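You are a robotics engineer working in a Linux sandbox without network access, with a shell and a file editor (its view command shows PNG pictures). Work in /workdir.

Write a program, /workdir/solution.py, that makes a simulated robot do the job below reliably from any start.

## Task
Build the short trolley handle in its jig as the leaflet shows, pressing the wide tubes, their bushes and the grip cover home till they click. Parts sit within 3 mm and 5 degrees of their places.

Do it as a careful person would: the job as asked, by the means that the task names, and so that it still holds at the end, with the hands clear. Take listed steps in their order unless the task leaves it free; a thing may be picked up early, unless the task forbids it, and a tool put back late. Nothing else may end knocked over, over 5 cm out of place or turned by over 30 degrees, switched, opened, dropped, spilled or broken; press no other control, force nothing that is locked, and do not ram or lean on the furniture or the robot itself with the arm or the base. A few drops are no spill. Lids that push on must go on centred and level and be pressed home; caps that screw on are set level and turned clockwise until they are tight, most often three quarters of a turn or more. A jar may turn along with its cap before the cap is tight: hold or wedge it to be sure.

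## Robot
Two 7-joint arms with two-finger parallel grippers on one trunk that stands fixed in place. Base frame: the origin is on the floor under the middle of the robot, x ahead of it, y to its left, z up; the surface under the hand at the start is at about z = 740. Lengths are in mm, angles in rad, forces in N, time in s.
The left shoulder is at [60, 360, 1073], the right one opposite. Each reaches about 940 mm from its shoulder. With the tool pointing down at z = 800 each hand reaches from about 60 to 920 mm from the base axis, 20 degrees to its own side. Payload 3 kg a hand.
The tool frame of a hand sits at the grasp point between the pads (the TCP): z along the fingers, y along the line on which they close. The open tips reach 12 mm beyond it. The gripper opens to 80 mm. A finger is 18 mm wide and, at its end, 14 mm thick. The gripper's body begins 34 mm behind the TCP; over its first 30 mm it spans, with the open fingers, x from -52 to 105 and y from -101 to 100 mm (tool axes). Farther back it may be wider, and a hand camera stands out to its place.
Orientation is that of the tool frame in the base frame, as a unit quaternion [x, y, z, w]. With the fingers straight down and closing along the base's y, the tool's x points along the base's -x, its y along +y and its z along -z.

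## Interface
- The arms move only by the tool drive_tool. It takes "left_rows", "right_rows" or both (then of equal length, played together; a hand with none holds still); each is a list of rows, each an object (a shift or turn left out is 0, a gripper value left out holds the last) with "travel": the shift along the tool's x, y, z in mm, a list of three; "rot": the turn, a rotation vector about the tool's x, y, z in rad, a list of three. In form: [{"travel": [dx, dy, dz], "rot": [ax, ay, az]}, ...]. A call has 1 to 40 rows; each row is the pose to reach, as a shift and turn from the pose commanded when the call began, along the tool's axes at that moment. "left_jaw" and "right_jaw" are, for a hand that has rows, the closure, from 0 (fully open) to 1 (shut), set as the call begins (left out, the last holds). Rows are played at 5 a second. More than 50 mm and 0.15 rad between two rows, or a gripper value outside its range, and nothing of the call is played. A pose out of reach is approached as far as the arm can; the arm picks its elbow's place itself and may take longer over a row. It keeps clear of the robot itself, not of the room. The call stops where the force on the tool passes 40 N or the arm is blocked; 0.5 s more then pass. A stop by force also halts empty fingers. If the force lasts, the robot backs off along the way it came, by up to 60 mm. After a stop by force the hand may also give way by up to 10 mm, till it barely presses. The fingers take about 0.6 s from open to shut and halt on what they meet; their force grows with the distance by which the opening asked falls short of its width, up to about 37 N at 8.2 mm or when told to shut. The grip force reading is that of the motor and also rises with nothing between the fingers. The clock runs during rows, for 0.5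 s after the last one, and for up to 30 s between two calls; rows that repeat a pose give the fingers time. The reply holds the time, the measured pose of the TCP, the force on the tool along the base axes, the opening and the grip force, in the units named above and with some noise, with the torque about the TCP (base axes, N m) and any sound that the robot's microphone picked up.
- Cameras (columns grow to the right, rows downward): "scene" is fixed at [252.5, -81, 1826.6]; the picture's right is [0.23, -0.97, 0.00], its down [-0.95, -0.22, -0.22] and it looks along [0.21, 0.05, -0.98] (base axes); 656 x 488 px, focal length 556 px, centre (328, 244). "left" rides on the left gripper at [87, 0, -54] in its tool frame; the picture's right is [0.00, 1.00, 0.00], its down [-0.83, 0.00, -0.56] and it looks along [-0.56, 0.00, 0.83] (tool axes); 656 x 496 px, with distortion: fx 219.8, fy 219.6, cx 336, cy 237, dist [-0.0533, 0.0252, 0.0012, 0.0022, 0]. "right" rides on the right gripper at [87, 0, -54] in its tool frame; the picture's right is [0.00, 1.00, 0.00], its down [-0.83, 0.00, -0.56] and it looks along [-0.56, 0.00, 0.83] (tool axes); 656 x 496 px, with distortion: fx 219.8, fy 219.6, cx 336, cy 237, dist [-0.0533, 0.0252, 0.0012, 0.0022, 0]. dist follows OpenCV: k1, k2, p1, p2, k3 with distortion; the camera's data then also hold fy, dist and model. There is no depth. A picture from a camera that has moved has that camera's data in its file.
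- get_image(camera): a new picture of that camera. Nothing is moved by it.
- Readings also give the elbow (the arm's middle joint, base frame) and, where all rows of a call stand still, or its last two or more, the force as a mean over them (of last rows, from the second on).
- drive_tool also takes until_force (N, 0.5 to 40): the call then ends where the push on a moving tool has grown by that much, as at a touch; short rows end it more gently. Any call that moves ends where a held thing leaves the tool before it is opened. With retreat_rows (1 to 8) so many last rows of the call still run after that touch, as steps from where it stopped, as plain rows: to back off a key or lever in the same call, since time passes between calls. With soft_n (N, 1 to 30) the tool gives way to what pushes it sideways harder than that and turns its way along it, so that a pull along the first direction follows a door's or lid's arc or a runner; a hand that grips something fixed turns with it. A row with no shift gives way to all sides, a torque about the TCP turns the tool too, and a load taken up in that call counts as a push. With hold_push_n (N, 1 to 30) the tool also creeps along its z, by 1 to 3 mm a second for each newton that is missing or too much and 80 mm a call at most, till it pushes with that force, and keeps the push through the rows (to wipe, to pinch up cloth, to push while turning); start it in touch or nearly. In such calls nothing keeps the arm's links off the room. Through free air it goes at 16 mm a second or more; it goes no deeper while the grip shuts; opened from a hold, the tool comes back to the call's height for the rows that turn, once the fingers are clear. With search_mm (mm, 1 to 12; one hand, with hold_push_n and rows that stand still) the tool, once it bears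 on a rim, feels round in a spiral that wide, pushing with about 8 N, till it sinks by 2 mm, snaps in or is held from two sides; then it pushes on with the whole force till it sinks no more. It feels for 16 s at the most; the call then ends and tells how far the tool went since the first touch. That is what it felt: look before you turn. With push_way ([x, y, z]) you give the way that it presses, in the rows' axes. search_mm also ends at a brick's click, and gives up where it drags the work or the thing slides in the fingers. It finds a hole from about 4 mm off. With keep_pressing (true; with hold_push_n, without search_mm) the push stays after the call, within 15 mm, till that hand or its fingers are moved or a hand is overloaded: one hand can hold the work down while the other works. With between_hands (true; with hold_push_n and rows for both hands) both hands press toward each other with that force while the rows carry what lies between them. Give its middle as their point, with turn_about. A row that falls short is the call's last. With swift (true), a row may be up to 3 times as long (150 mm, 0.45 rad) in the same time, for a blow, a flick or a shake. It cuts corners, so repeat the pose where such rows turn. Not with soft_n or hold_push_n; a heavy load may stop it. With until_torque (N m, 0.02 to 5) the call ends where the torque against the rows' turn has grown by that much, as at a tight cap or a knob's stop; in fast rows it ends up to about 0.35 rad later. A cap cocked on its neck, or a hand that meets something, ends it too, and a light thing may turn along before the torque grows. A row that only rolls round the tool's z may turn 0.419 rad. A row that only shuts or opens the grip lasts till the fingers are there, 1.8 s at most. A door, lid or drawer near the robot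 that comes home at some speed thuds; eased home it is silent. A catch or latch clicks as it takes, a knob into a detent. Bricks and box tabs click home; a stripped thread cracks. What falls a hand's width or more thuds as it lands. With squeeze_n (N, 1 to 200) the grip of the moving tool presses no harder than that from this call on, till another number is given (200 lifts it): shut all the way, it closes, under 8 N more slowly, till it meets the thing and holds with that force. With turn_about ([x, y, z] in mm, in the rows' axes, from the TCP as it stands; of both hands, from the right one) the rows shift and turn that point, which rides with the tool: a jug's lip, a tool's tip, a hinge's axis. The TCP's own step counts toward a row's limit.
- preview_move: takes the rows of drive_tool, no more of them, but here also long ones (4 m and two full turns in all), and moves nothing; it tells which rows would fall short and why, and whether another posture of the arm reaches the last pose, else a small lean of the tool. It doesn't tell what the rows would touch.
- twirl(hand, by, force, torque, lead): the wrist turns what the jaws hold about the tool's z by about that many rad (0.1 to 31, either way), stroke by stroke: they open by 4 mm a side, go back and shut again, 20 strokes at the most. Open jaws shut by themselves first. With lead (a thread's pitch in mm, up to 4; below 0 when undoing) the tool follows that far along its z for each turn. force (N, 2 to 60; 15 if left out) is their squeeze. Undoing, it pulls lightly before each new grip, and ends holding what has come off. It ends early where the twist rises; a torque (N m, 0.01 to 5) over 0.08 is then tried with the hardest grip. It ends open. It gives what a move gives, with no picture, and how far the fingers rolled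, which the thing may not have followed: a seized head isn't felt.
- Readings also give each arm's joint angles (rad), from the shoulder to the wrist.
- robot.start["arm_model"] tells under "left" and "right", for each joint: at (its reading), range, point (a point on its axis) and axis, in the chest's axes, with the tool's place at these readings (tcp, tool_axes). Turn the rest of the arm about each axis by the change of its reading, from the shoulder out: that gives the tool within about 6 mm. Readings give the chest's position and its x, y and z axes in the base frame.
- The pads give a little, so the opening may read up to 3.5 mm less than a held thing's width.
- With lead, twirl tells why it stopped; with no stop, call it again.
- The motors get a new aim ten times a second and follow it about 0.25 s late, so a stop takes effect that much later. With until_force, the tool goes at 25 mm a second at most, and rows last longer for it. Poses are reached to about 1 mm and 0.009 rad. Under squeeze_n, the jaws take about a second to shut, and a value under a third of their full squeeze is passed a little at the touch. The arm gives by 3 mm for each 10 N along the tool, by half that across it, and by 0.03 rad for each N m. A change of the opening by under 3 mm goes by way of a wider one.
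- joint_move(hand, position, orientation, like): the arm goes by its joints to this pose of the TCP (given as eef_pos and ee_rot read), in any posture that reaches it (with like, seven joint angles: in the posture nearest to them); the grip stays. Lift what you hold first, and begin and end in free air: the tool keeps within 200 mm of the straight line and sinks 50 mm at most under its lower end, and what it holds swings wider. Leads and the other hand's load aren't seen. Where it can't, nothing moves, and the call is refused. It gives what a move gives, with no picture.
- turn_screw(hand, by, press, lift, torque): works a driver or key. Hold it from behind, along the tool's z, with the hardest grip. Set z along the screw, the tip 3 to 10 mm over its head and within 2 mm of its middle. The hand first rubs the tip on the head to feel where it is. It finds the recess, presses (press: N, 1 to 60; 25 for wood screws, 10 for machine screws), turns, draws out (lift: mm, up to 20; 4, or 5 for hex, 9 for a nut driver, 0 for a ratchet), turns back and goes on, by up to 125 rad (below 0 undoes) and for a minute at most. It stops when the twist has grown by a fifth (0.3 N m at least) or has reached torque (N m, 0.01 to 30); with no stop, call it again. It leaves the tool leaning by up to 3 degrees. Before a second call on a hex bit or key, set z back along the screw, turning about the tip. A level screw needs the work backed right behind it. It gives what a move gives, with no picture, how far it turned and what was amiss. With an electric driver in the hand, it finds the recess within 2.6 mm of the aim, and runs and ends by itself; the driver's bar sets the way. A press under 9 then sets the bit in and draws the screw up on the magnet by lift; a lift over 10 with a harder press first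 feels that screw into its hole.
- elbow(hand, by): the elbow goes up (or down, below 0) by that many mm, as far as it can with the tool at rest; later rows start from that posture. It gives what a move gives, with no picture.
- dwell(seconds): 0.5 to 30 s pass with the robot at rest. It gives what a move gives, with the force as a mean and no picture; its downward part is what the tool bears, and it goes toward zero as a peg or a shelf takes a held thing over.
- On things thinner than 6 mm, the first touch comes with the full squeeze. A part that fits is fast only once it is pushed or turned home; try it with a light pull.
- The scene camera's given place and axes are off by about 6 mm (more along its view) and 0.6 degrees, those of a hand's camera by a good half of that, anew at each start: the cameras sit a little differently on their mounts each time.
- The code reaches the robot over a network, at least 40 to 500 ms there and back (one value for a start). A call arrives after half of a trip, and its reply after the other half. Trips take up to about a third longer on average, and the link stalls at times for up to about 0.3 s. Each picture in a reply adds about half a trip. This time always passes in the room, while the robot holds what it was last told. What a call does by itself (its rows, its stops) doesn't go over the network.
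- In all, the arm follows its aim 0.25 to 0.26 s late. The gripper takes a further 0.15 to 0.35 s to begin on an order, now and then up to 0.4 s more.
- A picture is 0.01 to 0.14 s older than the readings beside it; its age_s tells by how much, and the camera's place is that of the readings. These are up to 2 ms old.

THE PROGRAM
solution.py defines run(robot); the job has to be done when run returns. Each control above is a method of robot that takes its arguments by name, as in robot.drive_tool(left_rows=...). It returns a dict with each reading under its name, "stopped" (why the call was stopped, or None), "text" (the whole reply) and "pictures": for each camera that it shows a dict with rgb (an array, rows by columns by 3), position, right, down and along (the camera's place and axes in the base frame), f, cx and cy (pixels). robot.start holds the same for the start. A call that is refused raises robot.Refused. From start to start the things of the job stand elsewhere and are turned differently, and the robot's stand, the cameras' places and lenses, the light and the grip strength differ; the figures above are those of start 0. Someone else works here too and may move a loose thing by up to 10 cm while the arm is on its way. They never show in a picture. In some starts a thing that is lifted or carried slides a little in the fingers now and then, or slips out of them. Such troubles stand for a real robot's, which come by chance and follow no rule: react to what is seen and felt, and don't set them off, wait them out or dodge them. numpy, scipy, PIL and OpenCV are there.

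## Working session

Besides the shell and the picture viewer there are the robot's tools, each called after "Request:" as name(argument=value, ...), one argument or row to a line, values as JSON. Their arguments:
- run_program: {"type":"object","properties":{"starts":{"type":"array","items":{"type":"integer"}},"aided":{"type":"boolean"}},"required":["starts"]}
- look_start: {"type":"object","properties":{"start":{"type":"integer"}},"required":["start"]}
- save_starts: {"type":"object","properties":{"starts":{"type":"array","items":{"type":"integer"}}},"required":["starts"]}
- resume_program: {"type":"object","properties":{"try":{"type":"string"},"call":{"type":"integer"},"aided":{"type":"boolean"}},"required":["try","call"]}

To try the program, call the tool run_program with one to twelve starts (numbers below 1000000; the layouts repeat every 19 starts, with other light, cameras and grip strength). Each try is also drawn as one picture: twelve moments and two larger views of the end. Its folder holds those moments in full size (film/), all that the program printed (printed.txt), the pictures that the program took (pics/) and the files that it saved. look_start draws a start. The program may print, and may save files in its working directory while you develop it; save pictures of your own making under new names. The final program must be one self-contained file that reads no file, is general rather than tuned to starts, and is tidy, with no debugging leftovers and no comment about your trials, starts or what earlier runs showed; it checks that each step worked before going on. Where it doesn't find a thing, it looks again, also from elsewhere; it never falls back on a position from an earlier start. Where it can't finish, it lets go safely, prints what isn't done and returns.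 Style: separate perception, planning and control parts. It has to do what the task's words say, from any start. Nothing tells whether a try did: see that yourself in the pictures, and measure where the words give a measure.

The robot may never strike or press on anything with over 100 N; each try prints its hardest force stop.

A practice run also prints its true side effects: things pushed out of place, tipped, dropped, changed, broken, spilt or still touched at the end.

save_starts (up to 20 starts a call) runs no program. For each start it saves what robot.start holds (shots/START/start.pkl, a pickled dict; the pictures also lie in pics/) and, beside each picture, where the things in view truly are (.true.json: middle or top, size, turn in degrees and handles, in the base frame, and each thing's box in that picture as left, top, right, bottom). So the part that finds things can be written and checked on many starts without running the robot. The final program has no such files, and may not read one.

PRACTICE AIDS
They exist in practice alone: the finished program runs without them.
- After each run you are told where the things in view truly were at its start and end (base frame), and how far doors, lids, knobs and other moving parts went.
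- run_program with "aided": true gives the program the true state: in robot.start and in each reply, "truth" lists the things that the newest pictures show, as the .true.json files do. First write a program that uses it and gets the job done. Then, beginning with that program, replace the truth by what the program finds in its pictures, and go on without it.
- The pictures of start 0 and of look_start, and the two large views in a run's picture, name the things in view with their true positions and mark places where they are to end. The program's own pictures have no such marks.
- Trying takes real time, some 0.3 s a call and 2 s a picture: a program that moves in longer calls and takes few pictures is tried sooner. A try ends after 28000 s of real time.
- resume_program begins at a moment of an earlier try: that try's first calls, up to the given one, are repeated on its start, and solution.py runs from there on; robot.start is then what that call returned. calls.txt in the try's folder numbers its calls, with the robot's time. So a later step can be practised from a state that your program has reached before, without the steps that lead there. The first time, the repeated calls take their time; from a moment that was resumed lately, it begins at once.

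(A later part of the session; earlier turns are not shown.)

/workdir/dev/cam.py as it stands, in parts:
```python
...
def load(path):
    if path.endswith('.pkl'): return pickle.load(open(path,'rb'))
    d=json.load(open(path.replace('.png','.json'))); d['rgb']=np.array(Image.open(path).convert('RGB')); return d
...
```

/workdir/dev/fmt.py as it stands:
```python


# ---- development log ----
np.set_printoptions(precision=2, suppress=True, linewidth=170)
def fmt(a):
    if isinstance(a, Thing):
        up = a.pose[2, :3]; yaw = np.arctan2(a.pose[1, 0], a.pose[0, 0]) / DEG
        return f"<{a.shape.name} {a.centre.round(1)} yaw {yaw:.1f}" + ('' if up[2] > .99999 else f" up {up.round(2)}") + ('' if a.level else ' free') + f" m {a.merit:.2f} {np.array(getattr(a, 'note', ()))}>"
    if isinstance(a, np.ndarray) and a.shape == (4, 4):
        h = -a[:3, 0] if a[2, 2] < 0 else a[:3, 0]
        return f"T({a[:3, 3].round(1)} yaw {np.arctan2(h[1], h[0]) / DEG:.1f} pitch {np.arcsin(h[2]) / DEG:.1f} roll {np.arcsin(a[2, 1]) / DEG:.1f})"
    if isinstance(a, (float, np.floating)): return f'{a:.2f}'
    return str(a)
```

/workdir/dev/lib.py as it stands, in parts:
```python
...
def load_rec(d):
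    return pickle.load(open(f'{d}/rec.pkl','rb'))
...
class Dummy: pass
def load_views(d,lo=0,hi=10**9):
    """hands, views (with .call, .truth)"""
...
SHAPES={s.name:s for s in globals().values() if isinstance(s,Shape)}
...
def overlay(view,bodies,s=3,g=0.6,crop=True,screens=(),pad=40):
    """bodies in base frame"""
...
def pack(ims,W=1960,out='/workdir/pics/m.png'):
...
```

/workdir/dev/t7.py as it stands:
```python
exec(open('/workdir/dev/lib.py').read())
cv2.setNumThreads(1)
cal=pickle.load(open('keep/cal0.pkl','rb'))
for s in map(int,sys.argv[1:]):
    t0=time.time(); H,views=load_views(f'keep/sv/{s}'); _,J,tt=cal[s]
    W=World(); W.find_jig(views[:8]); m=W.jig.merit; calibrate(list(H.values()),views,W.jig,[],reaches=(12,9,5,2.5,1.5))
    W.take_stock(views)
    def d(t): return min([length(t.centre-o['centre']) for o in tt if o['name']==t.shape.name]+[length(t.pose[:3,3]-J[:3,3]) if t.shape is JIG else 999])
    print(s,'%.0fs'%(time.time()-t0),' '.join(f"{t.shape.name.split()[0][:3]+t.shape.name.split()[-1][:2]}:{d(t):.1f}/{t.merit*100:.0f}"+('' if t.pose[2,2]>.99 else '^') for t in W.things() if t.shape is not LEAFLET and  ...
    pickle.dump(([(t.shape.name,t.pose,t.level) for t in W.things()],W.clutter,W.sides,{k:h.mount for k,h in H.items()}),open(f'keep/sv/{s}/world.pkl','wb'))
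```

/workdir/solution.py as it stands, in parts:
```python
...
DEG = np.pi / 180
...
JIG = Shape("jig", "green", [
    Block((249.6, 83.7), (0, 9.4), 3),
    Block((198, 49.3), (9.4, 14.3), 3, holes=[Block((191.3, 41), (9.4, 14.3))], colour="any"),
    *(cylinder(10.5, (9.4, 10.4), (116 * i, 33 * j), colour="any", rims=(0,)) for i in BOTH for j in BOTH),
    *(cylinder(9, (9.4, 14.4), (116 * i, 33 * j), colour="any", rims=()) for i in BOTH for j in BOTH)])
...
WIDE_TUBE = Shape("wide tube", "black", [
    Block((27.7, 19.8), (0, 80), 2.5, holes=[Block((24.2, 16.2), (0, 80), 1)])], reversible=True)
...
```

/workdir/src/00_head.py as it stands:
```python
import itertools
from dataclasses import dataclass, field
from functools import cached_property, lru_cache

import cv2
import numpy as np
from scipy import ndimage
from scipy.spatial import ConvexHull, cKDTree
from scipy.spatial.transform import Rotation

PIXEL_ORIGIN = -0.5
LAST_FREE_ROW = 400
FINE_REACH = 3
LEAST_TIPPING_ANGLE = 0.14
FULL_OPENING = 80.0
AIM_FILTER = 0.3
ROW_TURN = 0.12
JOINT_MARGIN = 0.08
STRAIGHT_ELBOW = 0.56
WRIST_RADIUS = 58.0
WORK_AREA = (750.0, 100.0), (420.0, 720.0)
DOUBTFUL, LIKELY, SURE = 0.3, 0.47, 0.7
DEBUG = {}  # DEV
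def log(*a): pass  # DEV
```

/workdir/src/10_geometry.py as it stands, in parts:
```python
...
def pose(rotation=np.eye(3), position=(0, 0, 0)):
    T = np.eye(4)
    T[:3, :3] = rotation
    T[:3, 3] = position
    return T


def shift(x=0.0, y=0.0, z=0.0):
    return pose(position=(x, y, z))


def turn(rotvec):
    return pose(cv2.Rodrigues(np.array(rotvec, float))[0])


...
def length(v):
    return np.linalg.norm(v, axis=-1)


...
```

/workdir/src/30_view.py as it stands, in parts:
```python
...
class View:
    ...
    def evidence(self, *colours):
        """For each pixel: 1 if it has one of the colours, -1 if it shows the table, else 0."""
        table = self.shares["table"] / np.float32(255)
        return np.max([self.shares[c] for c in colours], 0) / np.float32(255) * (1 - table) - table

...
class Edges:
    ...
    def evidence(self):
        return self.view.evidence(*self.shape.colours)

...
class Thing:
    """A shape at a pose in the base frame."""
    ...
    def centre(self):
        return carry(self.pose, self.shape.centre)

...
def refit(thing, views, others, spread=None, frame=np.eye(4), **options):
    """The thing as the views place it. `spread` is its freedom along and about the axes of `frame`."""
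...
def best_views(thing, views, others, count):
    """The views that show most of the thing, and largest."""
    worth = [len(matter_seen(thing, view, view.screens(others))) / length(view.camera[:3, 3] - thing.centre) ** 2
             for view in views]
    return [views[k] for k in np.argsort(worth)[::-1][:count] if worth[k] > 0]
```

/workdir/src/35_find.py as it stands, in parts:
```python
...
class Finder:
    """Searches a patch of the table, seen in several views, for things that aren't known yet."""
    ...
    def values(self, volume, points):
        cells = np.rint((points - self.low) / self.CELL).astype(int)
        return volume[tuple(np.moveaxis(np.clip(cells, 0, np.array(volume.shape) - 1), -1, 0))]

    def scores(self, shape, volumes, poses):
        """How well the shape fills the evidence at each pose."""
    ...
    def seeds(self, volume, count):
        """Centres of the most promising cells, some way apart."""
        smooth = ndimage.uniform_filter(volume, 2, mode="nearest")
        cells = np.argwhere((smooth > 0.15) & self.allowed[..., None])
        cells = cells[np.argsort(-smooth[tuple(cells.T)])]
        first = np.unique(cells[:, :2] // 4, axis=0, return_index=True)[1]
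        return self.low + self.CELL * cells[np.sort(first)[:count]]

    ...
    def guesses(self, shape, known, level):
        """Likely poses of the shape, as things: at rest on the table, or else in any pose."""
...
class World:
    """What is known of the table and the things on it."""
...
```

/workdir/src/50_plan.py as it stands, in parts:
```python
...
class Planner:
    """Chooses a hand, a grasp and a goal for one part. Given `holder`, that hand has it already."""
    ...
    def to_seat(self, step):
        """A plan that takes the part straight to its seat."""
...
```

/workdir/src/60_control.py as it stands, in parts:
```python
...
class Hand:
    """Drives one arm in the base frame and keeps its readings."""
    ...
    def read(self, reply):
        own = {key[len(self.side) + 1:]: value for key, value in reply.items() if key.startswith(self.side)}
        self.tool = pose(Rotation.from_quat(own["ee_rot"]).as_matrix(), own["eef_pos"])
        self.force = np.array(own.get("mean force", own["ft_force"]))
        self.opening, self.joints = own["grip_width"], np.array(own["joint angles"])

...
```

```bash
cd /workdir; cat dev/base.py dev/ctl.py dev/e10.py dev/e11.py; ls runs | tail -30; ls runs/016_start10; ls start0/pics
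```

```text
import numpy as np, pickle, time, cv2
from scipy.spatial.transform import Rotation as Rot
np.set_printoptions(precision=2, suppress=True, linewidth=160)
DOWN=np.diag([-1.,1,-1])
def Rz(a): return Rot.from_rotvec([0,0,a]).as_matrix()
def Ry(a): return Rot.from_rotvec([0,a,0]).as_matrix()
def Rx(a): return Rot.from_rotvec([a,0,0]).as_matrix()
rad=np.radians
class X:
    def __init__(s,robot):
        s.r=robot; s.last=robot.start; s.n=0; s.truth={}
        s.eat(robot.start)
    def eat(s,r):
        if 'left_eef_pos' in r: s.last=r
        for t in r.get('truth') or []:
            if isinstance(t,dict) and 'centre' in t: s.truth[(t['name'],tuple(t['centre']))]=t
        return r
    def pose(s,h):
        return np.array(s.last[h+'_eef_pos'],float),Rot.from_quat(s.last[h+'_ee_rot']).as_matrix()
    def move(s,h,p=None,R=None,jaw=None,step=45,**kw):
        p0,R0=s.pose(h)
        p=p0 if p is None else np.array(p,float); R=R0 if R is None else R
        d=R0.T@(p-p0); w=Rot.from_matrix(R0.T@R).as_rotvec()
        n=int(max(1,np.ceil(np.linalg.norm(d)/step),np.ceil(np.linalg.norm(w)/0.14)))
        rows=[{'travel':list(map(float,d*i/n)),'rot':list(map(float,w*i/n))} for i in range(1,n+1)]
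        a={h+'_rows':rows[:40]}
        if jaw is not None: a[h+'_jaw']=jaw
        r=s.eat(s.r.drive_tool(**a,**kw))
        if r['stopped']: print('STOP',r['stopped'])
        return r
    def pic(s,c,name=None):
        r=s.eat(s.r.get_image(camera=c))
        p=dict(r['pictures'][c]); p['truth']=r.get('truth'); p['cam']=c
        if c!='scene': p['tool']=s.pose(c); p['width']=s.last[c+'_grip_width']
        pickle.dump(p,open(f'v_{name or s.n}.pkl','wb')); s.n+=1
        return p
CAMP=np.array([87,0,-54.]); CAMA=np.array([-.5612,0,.8277])
def look(x,h,c,yaw=0,pitch=0,name=None,up=None):
    R=Rz(rad(yaw))@Ry(rad(-pitch))@DOWN
    p=np.array(c,float)-R@CAMP
    if up:
        q,_=x.pose(h)
        if q[2]<up-5: x.move(h,[q[0],q[1],up])
        x.move(h,[p[0],p[1],up],R)
    r=x.move(h,p,R)
    print(name,p,np.array(r[h+'_eef_pos'])-p,r[h+'_ft_force'])
    x.r.dwell(seconds=0.5) if False else None
    return x.pic(h,name)
import pickle,time
np.set_printoptions(precision=2, suppress=True, linewidth=160)
DOWN=pose(np.diag([-1.,1,-1]))
def tool(x,y,z,yaw,pitch=0): return shift(x,y,z)@turn(Z*yaw*DEG)@turn(-Y*pitch*DEG)@DOWN
class A:
    def __init__(s,robot,h):
        s.r=robot;s.h=h;s.read(robot.start);s.aim=s.T.copy()
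    def read(s,r):
        h=s.h; s.last=r
        s.T=pose(Rotation.from_quat(r[h+'_ee_rot']).as_matrix(),r[h+'_eef_pos']);s.F=np.array(r[h+'_ft_force']);s.w=r[h+'_grip_width']
    def log(s,tag):
        r=s.last; known=('stopped','text','clock','chest position','chest axes','truth','pictures')
        ex={k:v for k,v in r.items() if k not in known and not k.startswith(('left_','right_','stop')) and 'joints allow' not in k}
        print(f"{r['clock']:.0f} {s.h[0]} {tag:8s}",s.T[:3,3],'e',s.T[:3,3]-s.aim[:3,3],untwist(inverse(s.aim)@s.T)[3:]/DEG,'F',s.F,r[s.h+'_torque'],'w',s.w,r[s.h+'_grasp_force'],(r['stopped'] or '')[28:60],ex or '')
    def go(s,T=None,tag='',w=None,step=45,hold=0,**kw):
        T=s.aim if T is None else T
        d=untwist(inverse(s.aim)@T); n=int(max(1,np.ceil(length(d[:3])/step),np.ceil(length(d[3:])/.14)))
        rows=[{'travel':list(d[:3]*i/n),'rot':list(d[3:]*i/n)} for i in list(range(1,n+1))+[n]*hold]
        if w is not None: kw[s.h+'_jaw']=1-w/80
        s.read(s.r.drive_tool(**{s.h+'_rows':rows},**kw)); s.aim=T.copy()
        if tag or (s.last['stopped'] and 'until_force' not in kw): s.log(tag)
        if s.last['stopped'] or 'hold_push_n' in kw or length(s.T[:3,3]-T[:3,3])>4 and length(s.F)<3: s.aim=pose(s.aim[:3,:3],s.T[:3,3])
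        elif length(s.F)<2.5: s.aim=s.aim@twist(.3*untwist(inverse(s.aim)@s.T))
    def dz(s,d,tag='',**kw): s.go(shift(z=d)@s.aim,tag,**kw)
    def pic(s,name):
        r=s.r.get_image(camera=s.h); p=dict(r['pictures'][s.h]); p.update(truth=r.get('truth'),cam=s.h,tool=(s.T[:3,3],s.T[:3,:3]),width=s.w)
        pickle.dump(p,open(f'v_{name}.pkl','wb')); return r.get('truth') or []
def show(tr,*names):
    for t in tr:
        if any(n in t['name'] for n in names): print('   TRUE',t['name'],t['centre'],t['yaw'],t['tilt'],t['foot_top_z'])
def show(tr,*names):
    for t in tr:
        if any(n in t['name'] for n in names) and t['centre'][2]>810: print('   TRUE',t['name'],t['centre'],t['yaw'],t['tilt'],t['foot_top_z'])
def near(tr,name,x,y): return min((t for t in tr if name in t['name']),key=lambda t:np.hypot(t['centre'][0]-x,t['centre'][1]-y))
def pick(a,x,y,z,yaw,w,name,H=930,**kw):
    a.go(at_height(a.aim,H)); a.go(tool(x,y,H,yaw),w=w+16); a.go(tool(x,y,max(z+40,860),yaw)); t=near(a.pic(name+'_look'),name,x,y); x,y=t['centre'][:2]
    if name not in('rod','return'): yaw+=(t['yaw']-yaw+90)%180-90
    a.go(tool(x,y,z+30,yaw)); a.go(tool(x,y,z+4,yaw)); a.go(tool(x,y,z,yaw)); a.pic(name+'_at')
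    a.go(None,w=0,**kw); a.go(tool(x,y,H,yaw),'lifted'); a.pic(name+'_held')
    assert a.w>2
def down(a,y,yaw,H,z):
    a.go(tool(535,y,H,yaw))
    for d in (10,4,0): a.go(tool(535,y,z+d,yaw))
    assert a.w>2

def run(robot):
    L=A(robot,'left');R=A(robot,'right')
    def spy(n): return L.pic('spy_'+n)
    L.go(tool(400,300,900,-60,45))
    spy('rod0')
    R.go(tool(535,67.5,998,90)); R.go(tool(535,67.5,985,90),'enter',step=2,until_force=3,soft_n=2);R.go(at_height(R.aim,925),'touch',step=4,until_force=3,soft_n=2)
    assert R.T[2,3]<940
    R.go(None,w=14); R.dz(30); show(R.pic('rod_in0'),'rod','shell')
    R.go(at_height(R.aim,1000)); G=tool(639,-334,850,60,25); R.go(at_height(G,1000),w=22); R.go(at_height(G,875)); R.go(at_height(G,854));R.go(G,'at'); R.pic('rodt_at'); R.go(None,'close',w=0); show(R.pic('rodt_closed'),'rod'); R.go(at_height(G,1040),'lifted'); show(R.pic('rodt_held'),'rod')
    G=tool(535,-70,1040,70,25); R.go(G)
    for z in (1005,999,996): R.go(at_height(G,z))
    R.log('pre'); tr=R.pic('rodt_pre'); show(tr,'rod'); spy('rod1')
    for dx,dy in [(0,0),(2,0),(-2,0),(0,2),(0,-2),(2,2),(-2,-2),(2,-2),(-2,2)]:
        R.go(shift(dx,dy)@at_height(G,995)); R.dz(-10,'enter',step=2,until_force=3,soft_n=2)
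        if not R.last['stopped']: break
        R.dz(3)
    R.go(at_height(R.aim,935),'touch',step=4,until_force=3,soft_n=2)
    assert R.T[2,3]<940
    R.go(None,w=14); R.dz(30); show(R.pic('rod_in1'),'rod','shell'); spy('rods')
    pick(R,444,-226,760,-6,14,'bar',980); down(R,0,90,980,942); R.log('pre'); show(R.pic('bar_pre'),'bar'); spy('bar')
    for dx,dy in [(0,0),(1.5,0),(-1.5,0),(0,1.5),(0,-1.5)]:
        R.go(tool(535+dx,dy,942,90)); R.go(at_height(R.aim,925),'touch',step=2,until_force=2,soft_n=2)
        if R.T[2,3]<935: break
        R.dz(3)
    R.go(None,w=26); R.dz(30); show(R.pic('bar_in'),'bar','rod','return','shell'); R.go(tool(400,-300,1000,60)); R.go(tool(400,-300,900,60,45))
    L.go(tool(450,300,1000,-90))
    pick(L,677,150,756,-112,34,'cover',1000); L.go(tool(535,0,1080,-90)); R.pic('cover_under'); down(L,0,-90,1000,952); L.log('pre'); show(L.pic('cover_pre'),'cover'); R.pic('spy_cover')
    for dx,dy in [(0,1.5),(0,0),(1.5,0),(-1.5,0),(0,-1.5)]:
        L.go(tool(535+dx,dy,940,-90)); L.go(at_height(L.aim,915),'touch',step=2,until_force=2,soft_n=2)
        if L.T[2,3]<925: break
        L.dz(3)
    for i in range(12):
        L.dz(-1,'press',hold=1)
        if L.F[2]>18: break
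    L.go(pose(L.aim[:3,:3],L.T[:3,3])); L.go(None,w=50); L.dz(50); show(L.pic('cover_in'),''); R.pic('spy_done')
def show(tr,*names):
    for t in tr:
        if any(n in t['name'] for n in names) and t['centre'][2]>810: print('   TRUE',t['name'],t['centre'],t['yaw'],t['tilt'],t['foot_top_z'])
def near(tr,name,x,y): return min((t for t in tr if name in t['name']),key=lambda t:np.hypot(t['centre'][0]-x,t['centre'][1]-y))
def pick(a,x,y,z,yaw,w,name,H=930,**kw):
    a.go(at_height(a.aim,H)); a.go(tool(x,y,H,yaw),w=w+16); a.go(tool(x,y,max(z+40,860),yaw)); t=near(a.pic(name+'_look'),name,x,y); x,y=t['centre'][:2]
    if name not in('rod','return'): yaw+=(t['yaw']-yaw+90)%180-90
    a.go(tool(x,y,z+30,yaw)); a.go(tool(x,y,z+4,yaw)); a.go(tool(x,y,z,yaw)); a.pic(name+'_at')
    a.go(None,w=0,**kw); a.go(tool(x,y,H,yaw),'lifted'); a.pic(name+'_held')
    assert a.w>2
def down(a,y,yaw,H,z):
    a.go(tool(535,y,H,yaw))
    for d in (10,4,0): a.go(tool(535,y,z+d,yaw))
    assert a.w>2

def run(robot):
    L=A(robot,'left');R=A(robot,'right')
    def present(a,b,s,x,y,z,yaw,w,name):
        d=z-740
        b.go(tool(520,-s*75,1060,s*90,50),w=80)
        pick(a,x,y,z,yaw,w,name,1000)
        a.go(tool(520,s*250,1040,-s*90)); a.go(tool(520,s*(d+20),1030,-s*90,85)); a.log('show'); b.pic('u_'+name+'0'); pickle.dump(a.T,open('t_'+name+'0.pkl','wb'))
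        a.go(tool(520,s*(d+20),1030+d*.4,-s*70,60)); b.pic('u_'+name+'1'); pickle.dump(a.T,open('t_'+name+'1.pkl','wb'))
        a.go(tool(520,s*250,1040,-s*90)); a.go(tool(x,y,1000,yaw)); a.go(tool(x,y,z+28,yaw));a.go(tool(x,y,z+24,yaw)); a.go(tool(x,y,z,yaw),until_force=4); a.go(None,w=w+16); a.go(tool(x,y,1000,yaw))
    L.go(tool(480,350,1050,-90))
    for p in [(419,268,755,-96,40,'foot'),(505,308,753.5,-88,40,'bezel'),(577,226,766,-92,34,'shell'),(677,150,756,-112,34,'cover')]: present(L,R,1,*p)
    R.go(tool(480,-350,1050,90))
    for p in [(576,-276,860,92,14,'narrow'),(734,-306,763.5,178,22,'bush'),(444,-226,760,-6,14,'bar')]: present(R,L,-1,*p)
004_start0
005_start0
006_start3
007_start3
008_start3
009_start3
010_start3
011_start0
012_start0
013_start0
014_start0
015_start0
015_start1
015_start2
015_start3
015_start4
015_start5
015_start6
015_start7
015_start8
015_start9
016_start10
016_start11
016_start12
016_start13
016_start14
016_start15
016_start16
016_start17
016_start18
calls.txt
film
film.png
pics
printed.txt
rec.pkl
solution.py
000_left.json
000_left.png
000_right.json
000_right.png
000_scene.json
000_scene.png
```

View /workdir/start0/pics/000_scene.png

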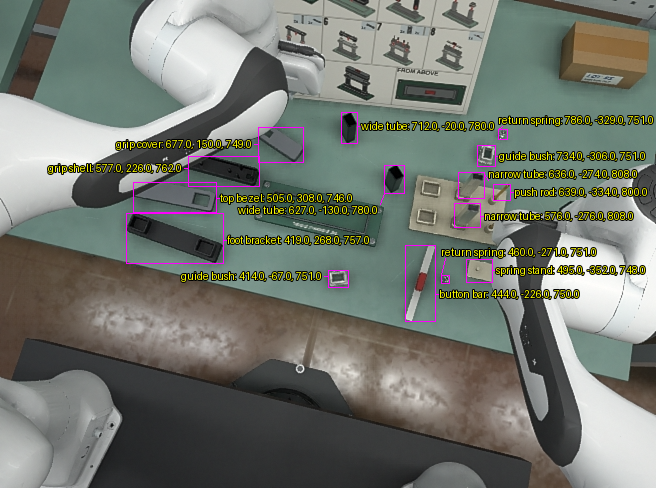

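```bash
cd /workdir; python - <<'E'
s=open('src/00_head.py').read()
s=s.replace("DOUBTFUL, LIKELY","HEADROOM = 18.0\nTIP_GAP = 1.0\nSLACKS = 16.0, 9.0\nMOST_LEAN = np.radians(52)\nDOUBTFUL, LIKELY")
open('src/00_head.py','w').write(s)
E
cat > dev/t9.py <<'E'
exec(open('/workdir/dev/lib.py').read())
cv2.setNumThreads(1)
def load_world(s):
    rec=load_rec(f'keep/sv/{s}'); rb=Dummy(); rb.start=rec[0][2]
    H={k:Hand(rb,k) for k in('left','right')}
    things,clutter,sides,mounts=pickle.load(open(f'keep/sv/{s}/world.pkl','rb'))
    W=World(); W.clutter,W.sides=clutter,sides
    for n,T,l in things:
        t=Thing(SHAPES[n],T,l); (W.loose if t.shape in PARTS else W.fixtures).append(t)
        if t.shape is JIG: W.jig=t; W.frame=T
    return W,list(H.values())
if __name__=='__main__':
  for s in map(int,sys.argv[1:]):
    W,hands=load_world(s); out=[]; t00=time.time()
    for step in STEPS:
        t0=time.time()
        plans=[p for t in W.loose if t.shape is step.shape for p in [Planner(W,hands,t).to_seat(step)] if p]
        if not plans:
            c=[t for t in W.loose if t.shape is step.shape]
            out.append(f'NONE:{step.shape.name}'+(fmt(c[0]) if c else 'missing')); 
            if c: W.loose.remove(c[0])
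        else:
            p=min(plans,key=lambda p:p.cost); W.loose.remove(p.thing)
            if os.environ.get('V'): print(step.shape.name,p.hand.side,'%.1f'%p.cost,p.width,p.opening,fmt(p.thing.pose@p.grasp),fmt(p.goal@p.grasp),p.grasp[:3,3],'%.1fs'%(time.time()-t0))
            out.append(f'{p.hand.side[0]}{p.cost:.1f}')
        W.built.append(Thing(step.shape,W.frame@step.seat))
    print(s,'%.0fs'%(time.time()-t00),*out,flush=True)
E
V=1 python dev/t9.py 0
```

```text
foot bracket left 2.4 39.7 55.7 T([419.  266.6 758.4] yaw -96.4 pitch -0.0 roll 0.0) T([534.9  -0.3 768.4] yaw -90.0 pitch -0.0 roll 0.0) [ 0.    0.   18.37] 0.7s
wide tube right 0.1 19.8 35.8 T([ 627.8 -129.7  791.2] yaw 43.4 pitch -0.0 roll 0.0) T([535.  -70.3 817.2] yaw 90.0 pitch -0.0 roll 0.0) [ 0.    0.   51.25] 1.3s
wide tube left 0.2 19.8 35.8 T([712.9 -19.6 791.2] yaw -137.6 pitch -0.0 roll 0.0) T([534.9  69.7 817.2] yaw -90.0 pitch -0.0 roll 0.0) [ 0.    0.   51.25] 0.6s
guide bush right 0.5 29.8 45.8 T([414.9 -67.2 763.2] yaw 19.1 pitch -0.0 roll 0.0) T([535.  -70.3 861.2] yaw 0.0 pitch -0.0 roll 0.0) [ 0.    0.   23.15] 1.5s
guide bush right 0.6 21.9 37.9 T([ 733.9 -305.2  763.2] yaw 176.5 pitch -0.0 roll 0.0) T([534.9  69.7 861.2] yaw 90.0 pitch -0.0 roll 0.0) [ 0.    0.   23.15] 0.7s
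narrow tube right 0.9 13.9 29.9 T([ 576.  -276.   859.1] yaw 94.0 pitch 0.0 roll -0.1) T([535.  -70.3 877.1] yaw 90.0 pitch -0.4 roll 0.0) [ -0.02   0.   111.07] 1.5s
narrow tube right 1.2 13.9 29.9 T([ 638.7 -275.4  859. ] yaw 91.9 pitch -0.0 roll 1.8) T([534.9  69.7 877.1] yaw 90.0 pitch -1.3 roll 0.0) [ -0.07   0.   111.07] 0.7s
top bezel left 1.7 39.5 55.5 T([504.3 324.5 754. ] yaw -88.7 pitch -0.0 roll 0.0) T([534.9  17.7 862. ] yaw -90.0 pitch -0.0 roll 0.0) [18.  0. 14.] 0.4s
grip shell left 0.3 33.8 49.8 T([576.8 224.6 765.2] yaw -91.7 pitch -0.0 roll 0.0) T([534.9  -0.3 899.2] yaw -90.0 pitch -0.0 roll 0.0) [ 0.    0.   25.15] 0.9s
return spring right 1.9 12.0 28.0 T([ 785.3 -329.8  766.2] yaw 30.6 pitch -0.0 roll 0.0) T([534.9 -30.3 917.2] yaw 90.0 pitch -0.0 roll 0.0) [ 0.    0.   26.25] 0.8s
return spring right 2.2 12.0 28.0 T([ 458.8 -271.5  766.2] yaw 130.9 pitch -0.0 roll 0.0) T([534.9  29.7 917.2] yaw 90.0 pitch -0.0 roll 0.0) [ 0.    0.   26.25] 0.5s
push rod right 1.9 5.9 21.9 T([ 580.4 -335.7  839.9] yaw 47.8 pitch -24.0 roll 0.7) T([535.  -69.  933.9] yaw 90.0 pitch -23.8 roll 0.0) [-0.93  0.93 91.88] 1.4s
push rod right 1.8 5.9 21.9 T([ 638.7 -335.5  845.1] yaw 47.5 pitch 24.0 roll 0.0) T([534.9  68.3 930.1] yaw 90.0 pitch 23.9 roll 0.0) [ 0.93 -0.93 97.11] 0.7s
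button bar right 0.5 13.9 29.9 T([ 444.2 -226.2  754. ] yaw -5.8 pitch -0.0 roll 0.0) T([534.9  -0.3 926. ] yaw 90.0 pitch -0.0 roll 0.0) [ 0.  0. 14.] 0.5s
grip cover left 0.3 34.1 50.1 T([677.3 149.8 754. ] yaw -111.9 pitch -0.0 roll 0.0) T([534.9  -0.3 918. ] yaw -90.0 pitch -0.0 roll 0.0) [ 0.  0. 14.] 0.3s
0 13s l2.4 r0.1 l0.2 r0.5 r0.6 r0.9 r1.2 l1.7 l0.3 r1.9 r2.2 r1.9 r1.8 r0.5 l0.3
```

```bash
cd /workdir; (python dev/t9.py 1 2 3 4 5 6 7 8 9 > /tmp/a.txt &  python dev/t9.py 10 11 12 13 14 15 16 17 18 > /tmp/b.txt; wait); cat /tmp/a.txt /tmp/b.txt; V=1 python dev/t7.py 8 | cut -c1-260 | tail -22
```

```text
1 11s l2.4 l0.4 l4.1 l0.4 l2.1 r1.1 l1.2 l11.7 l0.3 l2.0 l2.2 r2.1 l2.4 r1.4 l0.3
2 11s l3.8 r0.2 l0.3 l0.2 l0.2 l0.9 l0.9 l0.3 l1.2 r2.1 l2.5 r1.8 l2.0 r0.6 l0.3
3 13s l5.1 r0.4 l0.4 r0.4 l0.4 r0.9 r0.9 l0.3 l0.3 r2.0 r2.0 r1.9 r2.2 r1.0 l0.3
4 12s l2.0 l0.1 r4.8 l0.5 l1.1 l1.0 l1.0 l1.2 l0.6 l2.5 r6.6 r2.3 l2.4 NONE:button bar<button bar [475.2 129.5 749.5] yaw 100.3 m 0.00 []> l0.3
5 11s l1.8 r0.5 r0.6 r0.2 r0.4 r0.9 r0.9 l3.8 l0.3 r1.9 r2.1 r1.9 r2.0 NONE:button bar<button bar [ 563.7 -135.1  749.5] yaw 173.2 m 0.00 []> l0.3
6 12s l2.1 l0.5 r1.2 l0.2 r2.3 r0.9 l1.0 l0.9 l0.6 l2.1 r6.7 r2.0 l2.3 l0.7 l0.7
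7 12s l2.1 r0.3 l4.5 l0.2 r0.7 r0.9 r1.3 l1.9 l0.3 r2.0 l3.2 r2.1 r2.2 l0.4 l5.4
8 13s l2.7 r0.3 NONE:wide tubemissing r0.4 l0.4 r0.9 r1.0 l5.6 l0.3 l2.4 r3.2 r1.9 r2.1 r0.3 l8.5
9 11s l1.9 r0.2 r0.4 r0.4 l0.4 r0.9 r1.2 l0.3 l0.3 r2.1 l3.0 r1.9 r2.2 NONE:button bar<button bar [524.1 -89.5 749.5] yaw -77.4 m 0.00 []> l0.2
10 12s l2.3 l0.2 l0.6 l0.3 r0.6 r0.9 r1.0 l10.2 l0.3 r1.9 r2.0 r1.9 r1.9 l0.3 l3.4
11 15s l1.8 r2.7 NONE:wide tube<wide tube [ 837.8 -107.3  780. ] yaw -170.6 m 0.00 []> l0.2 r4.3 r1.1 l1.3 l0.3 l0.3 r2.3 l4.4 l2.1 l2.4 l1.1 l0.7
12 12s l3.1 l0.2 r0.5 l0.2 l0.5 r0.9 r1.0 l0.3 l0.4 r1.9 r2.5 r1.9 r1.9 r0.3 l0.3
13 11s l2.1 l0.4 l1.1 l0.4 r1.0 r0.9 l1.0 l0.3 l0.3 r2.1 l2.3 r2.0 l2.5 l0.5 l0.2
14 11s l2.9 r0.4 r7.0 r0.3 r0.6 r0.9 r1.0 l0.3 l0.3 r2.0 r2.5 r1.7 r2.3 r0.4 l2.1
15 14s l1.9 r0.4 r1.5 l0.5 l0.8 r0.9 l1.3 l0.3 l2.8 r2.2 l3.2 r1.9 r2.1 r0.6 l0.1
16 12s l1.8 r0.3 l1.3 r0.4 l0.5 r0.9 r2.7 l0.3 l0.3 r2.1 r6.0 r1.9 r2.1 r0.7 l0.6
17 12s l2.0 l0.3 l0.4 l0.3 l0.4 r0.9 r1.0 l0.3 l0.3 r2.4 r3.1 r1.9 r2.1 r0.4 l0.6
18 13s l2.1 r0.2 r1.6 l0.5 l0.8 r0.9 r1.2 l2.1 l0.3 l2.1 r2.7 r1.7 r2.4 l0.3 l0.3
    ? <button bar [ 589.4 -458.3  749.5] yaw 174.3 m 0.66 [0.63 0.01 0.69]> of <button bar [ 589.3 -458.3  749.5] yaw 174.3 m 0.66 [0.62 0.   0.7 ]> <button bar [ 590.  -458.7  747. ] yaw 174.4 up [ 0. -1.  0.] m 0.34 [0.47 0.22 0.43]>
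found <button bar [ 589.4 -458.3  749.5] yaw 174.3 m 0.66 [0.63 0.01 0.69]>
    ? <foot bracket [402.2 286.  756.8] yaw -93.4 m 0.83 [0.97 0.01 0.7 ]> of <foot bracket [402.2 286.  756.8] yaw -93.4 m 0.83 [0.97 0.01 0.71]> <foot bracket [568.4 317.  756.8] yaw -88.8 m 0.59 [0.91 0.07 0.35]>
found <foot bracket [402.2 286.  756.8] yaw -93.4 m 0.83 [0.97 0.01 0.7 ]>
    ? <grip shell [565.9 314.8 761.9] yaw 91.0 m 0.65 [0.96 0.3  0.63]> of <grip shell [566.  314.8 761.9] yaw 91.0 m 0.61 [0.96 0.37 0.64]> <grip shell [566.4 314.5 761.9] yaw -88.9 up [-0.  0. -1.] m 0.48 [0.93 0.39 0.41]>
found <grip shell [565.9 314.8 761.9] yaw 91.0 m 0.65 [0.96 0.3  0.63]>
    ? <top bezel [508.1 340.8 746. ] yaw -87.9 m 0.80 [0.94 0.02 0.69]> of <top bezel [508.  340.9 746. ] yaw -87.7 m 0.82 [0.95 0.02 0.7 ]> <top bezel [508.6 340.5 745.9] yaw -87.7 up [-0.  0. -1.] m 0.80 [0.91 0.   0.7 ]>
found <top bezel [508.1 340.8 746. ] yaw -87.9 m 0.80 [0.94 0.02 0.69]>
    ? <grip cover [664.9 253.6 749.2] yaw 97.3 m 0.76 [0.85 0.02 0.68]> of <grip cover [665.  253.6 749.2] yaw 97.3 m 0.76 [0.87 0.01 0.65]> <grip cover [664.7 253.9 749.2] yaw -82.7 up [-0.  0. -1.] m 0.56 [0.85 0.07 0.34]>
found <grip cover [664.9 253.6 749.2] yaw 97.3 m 0.76 [0.85 0.02 0.68]>
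    ? <wide tube [ 559.9 -370.6  780. ] yaw 58.4 m 0.72 [0.73 0.   0.7 ]> of <wide tube [ 559.9 -370.6  780. ] yaw 57.2 m 0.70 [0.73 0.01 0.69]> <wide tube [956.4 510.3 749.9] yaw 48.1 up [ 0. -1.  0.] m 0.39 [0.88 0.32 0.22]>
found <wide tube [ 559.9 -370.6  780. ] yaw 58.4 m 0.72 [0.73 0.   0.7 ]>
    ? <wide tube [955.5 510.6 749.9] yaw 48.8 up [ 0. -1.  0.] m 0.40 [0.88 0.31 0.22]> of <wide tube [956.5 510.4 749.9] yaw 47.5 up [ 0. -1.  0.] m 0.39 [0.89 0.32 0.22]> <wide tube [953.4 508.  753.8] yaw 136.5 up [1. 0. 0.] m 0.38 [0.86 0.31 0.21]>
    ? <guide bush [419.9  49.9 750.9] yaw -154.4 m 0.76 [0.91 0.04 0.66]> of <guide bush [420.   50.  750.9] yaw -154.5 m 0.77 [0.9  0.02 0.66]> <guide bush [ 450.  -159.7  750.9] yaw 164.9 m 0.76 [0.89 0.04 0.67]>
found <guide bush [419.9  49.9 750.9] yaw -154.4 m 0.76 [0.91 0.04 0.66]>
    ? <guide bush [ 450.1 -160.   750.9] yaw 165.1 m 0.74 [0.86 0.03 0.65]> of <guide bush [ 450.  -159.7  750.9] yaw 165.0 m 0.76 [0.89 0.04 0.67]> <guide bush [ 449.1 -156.9  750.9] yaw -17.3 up [-0.  0. -1.] m 0.54 [0.75 0.17 0.5 ]>
found <guide bush [ 450.1 -160.   750.9] yaw 165.1 m 0.74 [0.86 0.03 0.65]>
    ? <return spring [661.8  42.6 751. ] yaw -30.4 m 0.68 [0.92 0.   0.43]> of <return spring [662.3  42.5 751. ] yaw -30.4 m 0.67 [0.95 0.   0.39]> <return spring [612.9 -48.9 751. ] yaw -84.7 m 0.66 [0.92 0.01 0.41]>
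found <return spring [661.8  42.6 751. ] yaw -30.4 m 0.68 [0.92 0.   0.43]>
    ? <return spring [612.8 -48.8 751. ] yaw -19.4 m 0.66 [0.93 0.01 0.41]> of <return spring [612.9 -48.9 751. ] yaw -19.4 m 0.66 [0.93 0.01 0.41]> <return spring [ 963.2 -472.1  746. ] yaw 176.5 up [ 0. -1.  0.] m 0.37 [0.79 0.29 0.24]>
found <return spring [612.8 -48.8 751. ] yaw -19.4 m 0.66 [0.93 0.01 0.41]>
8 23s  MISSING 4231
```

```bash
cd /workdir; python - <<'E'
exec(open('/workdir/dev/lib.py').read())
cal=pickle.load(open('keep/cal0.pkl','rb'))
for s in (8,11):
  print(cal[s][1][:3,3]); 
  for t in cal[s][2]: print(' ',t['name'],t['centre'],t['yaw'],t['tilt'])
E
cat dev/laymap.py; ls pics
```

```text
[535.  50. 740.]
  foot bracket [402.0, 286.0, 757.0] -94.0 0
  top bezel [508.0, 341.0, 746.0] 92.0 0
  grip shell [566.0, 315.0, 762.0] -89.0 0
  button bar [589.0, -459.0, 750.0] -6.0 0
  narrow tube [586.0, -219.0, 808.0] -82.0 0
  push rod [595.0, -278.0, 800.0] -82.0 0
  return spring [663.0, 42.0, 751.0] -80.0 0
  narrow tube [646.0, -210.0, 808.0] -82.0 0
  push rod [654.0, -270.0, 800.0] -82.0 0
  return spring [614.0, -49.0, 751.0] 13.0 0
  grip cover [665.0, 254.0, 749.0] 97.0 0
  wide tube [559.0, -371.0, 780.0] -122.0 0
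  guide bush [449.0, -160.0, 751.0] 165.0 0
  wide tube [655.0, -358.0, 780.0] -176.0 0
  guide bush [420.0, 50.0, 751.0] -154.0 0
  spring stand [495.0, -302.0, 748.0] -90.0 0
  webbing roll [995.0, 550.0, 753.0] -94.0 0
  leaflet [832.0, 173.0, 873.0] -88.0 0
  tube stand [615.0, -211.0, 755.0] -82.0 0
  sample box [995.0, -450.0, 775.0] -86.0 0
[635. 200. 740.]
  foot bracket [495.0, 427.0, 757.0] -91.0 0
  top bezel [580.0, 436.0, 746.0] -83.0 0
  grip shell [692.0, 502.0, 762.0] -77.0 0
  button bar [517.0, 112.0, 750.0] 71.0 0
  narrow tube [705.0, -84.0, 808.0] -97.0 0
  push rod [698.0, -144.0, 800.0] -97.0 0
  return spring [604.0, -232.0, 751.0] -43.0 0
  narrow tube [765.0, -92.0, 808.0] -97.0 0
  push rod [757.0, -151.0, 800.0] -97.0 0
  return spring [704.0, 116.0, 751.0] 24.0 0
  grip cover [760.0, 295.0, 749.0] -126.0 0
  wide tube [838.0, -107.0, 780.0] -177.0 0
  guide bush [726.0, -277.0, 751.0] 57.0 0
  wide tube [885.0, -40.0, 780.0] -164.0 0
  guide bush [754.0, 157.0, 751.0] 126.0 0
  leaflet [981.0, 289.0, 873.0] -80.0 0
  tube stand [735.0, -84.0, 755.0] -97.0 0
  spring stand [595.0, -152.0, 748.0] -90.0 0
  thread cone [1095.0, -680.0, 797.0] -94.0 0
import json,numpy as np,cv2,pickle
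W,H=480,330;S=.4
ims=[]
col={'foot':(0,0,0),'wide':(255,0,0),'bush':(0,160,255),'narrow':(120,120,120),'rod':(0,200,200),'return':(255,0,255),'bezel':(100,100,100),'shell':(60,0,60),'cover':(160,160,160),'bar':(0,0,255),'stand':(0,140,0),'leaf':(0,100,200)}
for s in range(19):
    im=np.full((H,W,3),255,np.uint8)
    P=lambda x,y:(int((620-y)*S),int((1100-x)*S))
    for c in ['scene','left','right']:
        d=json.load(open(f'shots/{s}/pics/000_{c}.true.json'))
        for t in d['things']:
            k=[k for k in col if k in t['name']]; k=k[-1] if k else None
            a=np.radians(t['yaw']); R=np.array([[np.cos(a),-np.sin(a)],[np.sin(a),np.cos(a)]])
            pts=np.array([[1,1],[-1,1],[-1,-1],[1,-1]])*np.array(t['size'][:2])/2@R.T+t['centre'][:2]
            cv2.polylines(im,[np.array([P(*p) for p in pts])],True,col.get(k,(0,255,0)),1)
    for y in (360,-360): cv2.circle(im,P(60,y),int(804*S),(200,200,200))
    cv2.putText(im,str(s),(5,20),0,.7,(0,0,0),2); cv2.rectangle(im,(0,0),(W-1,H-1),(0,0,0)); ims.append(im)
ims.append(ims[0]*0+255)
cv2.imwrite('pics/m.png',np.vstack([np.hstack(ims[i:i+4]) for i in range(0,20,4)]))
m.png
m2.png
m3.png
u.png
```

```bash
cd /workdir; python - <<'E'
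exec(open('/workdir/dev/lib.py').read())
H,views=load_views('keep/sv/8')
things,clutter,sides,mounts=pickle.load(open(f'keep/sv/8/world.pkl','rb'))
for k in H: H[k].mount=mounts[k]
known=[Thing(SHAPES[n],T,l) for n,T,l in things]
t=Thing(WIDE_TUBE,shift(655,-358,740)@turn(Z*-176*DEG))
bv=best_views(t,views,known,6)
print(fmt(refit(t,bv,known)))
f=Finder(views,*WORK_AREA)
for g in f.guesses(WIDE_TUBE,known,True): print(fmt(g))
vol={'gloss':f.evidence('gloss',known,100)}
print(f.scores(WIDE_TUBE,vol,t.pose[None]))
s=f.seeds(vol['gloss'],500); print(len(s), np.sort(length(s[:,:2]-t.centre[:2]))[:3]); 
print(np.histogram2d(s[:,0],s[:,1],bins=[np.arange(300,1201,100),np.arange(-600,901,100)])[0].astype(int))
pack([overlay(v,[(t.shape,t.pose)],pad=120) for v in bv])
E
```

```text
<wide tube [ 656.3 -357.3  780. ] yaw -177.0 m 0.61 [0.68 0.1  0.65]>
<wide tube [959.2 512.3 749.9] yaw 47.7 up [ 0. -1.  0.] m 0.61 []>
<wide tube [964.6 569.1 749.9] yaw 7.2 up [ 0. -1.  0.] m 0.58 []>
<wide tube [959.4 508.1 753.8] yaw 137.1 up [1. 0. 0.] m 0.58 []>
<wide tube [997.8 599.5 749.9] yaw 87.4 up [ 0. -1.  0.] m 0.57 []>
<wide tube [994.6 604.6 753.8] yaw 0.3 up [1. 0. 0.] m 0.54 []>
<wide tube [955.5 540.2 753.8] yaw 64.2 up [1. 0. 0.] m 0.54 []>
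[0.44]
500 [5.39 8.06 8.6 ]
[[ 0  0  0 15  9  4  5  3 16  0  3  0  0  0  0]
 [ 0  0  0  0  0  0  0  0  0  0  0  0  4  7  0]
 [ 0  0  0  0  0  0  0  0  2  6  0  0  0  3  0]
 [ 0  0  6  0  0  0  0  0  0  0  0  0  2  4  0]
 [ 0  0  0  0  0  0  0  0  0  0  0  0  0  0  0]
 [ 0  0  0  0  0  0  0  0  0  0  0  7  5 16  0]
 [ 1 25  0  0  0  0  0  0  0  0 21 67 20  7  0]
 [26  0 12  1  0  0  0  0  0  0  7 67 16  7  1]
 [28  0  0  0  5  0  0  0  0  0 18 17 28  1  6]]
```

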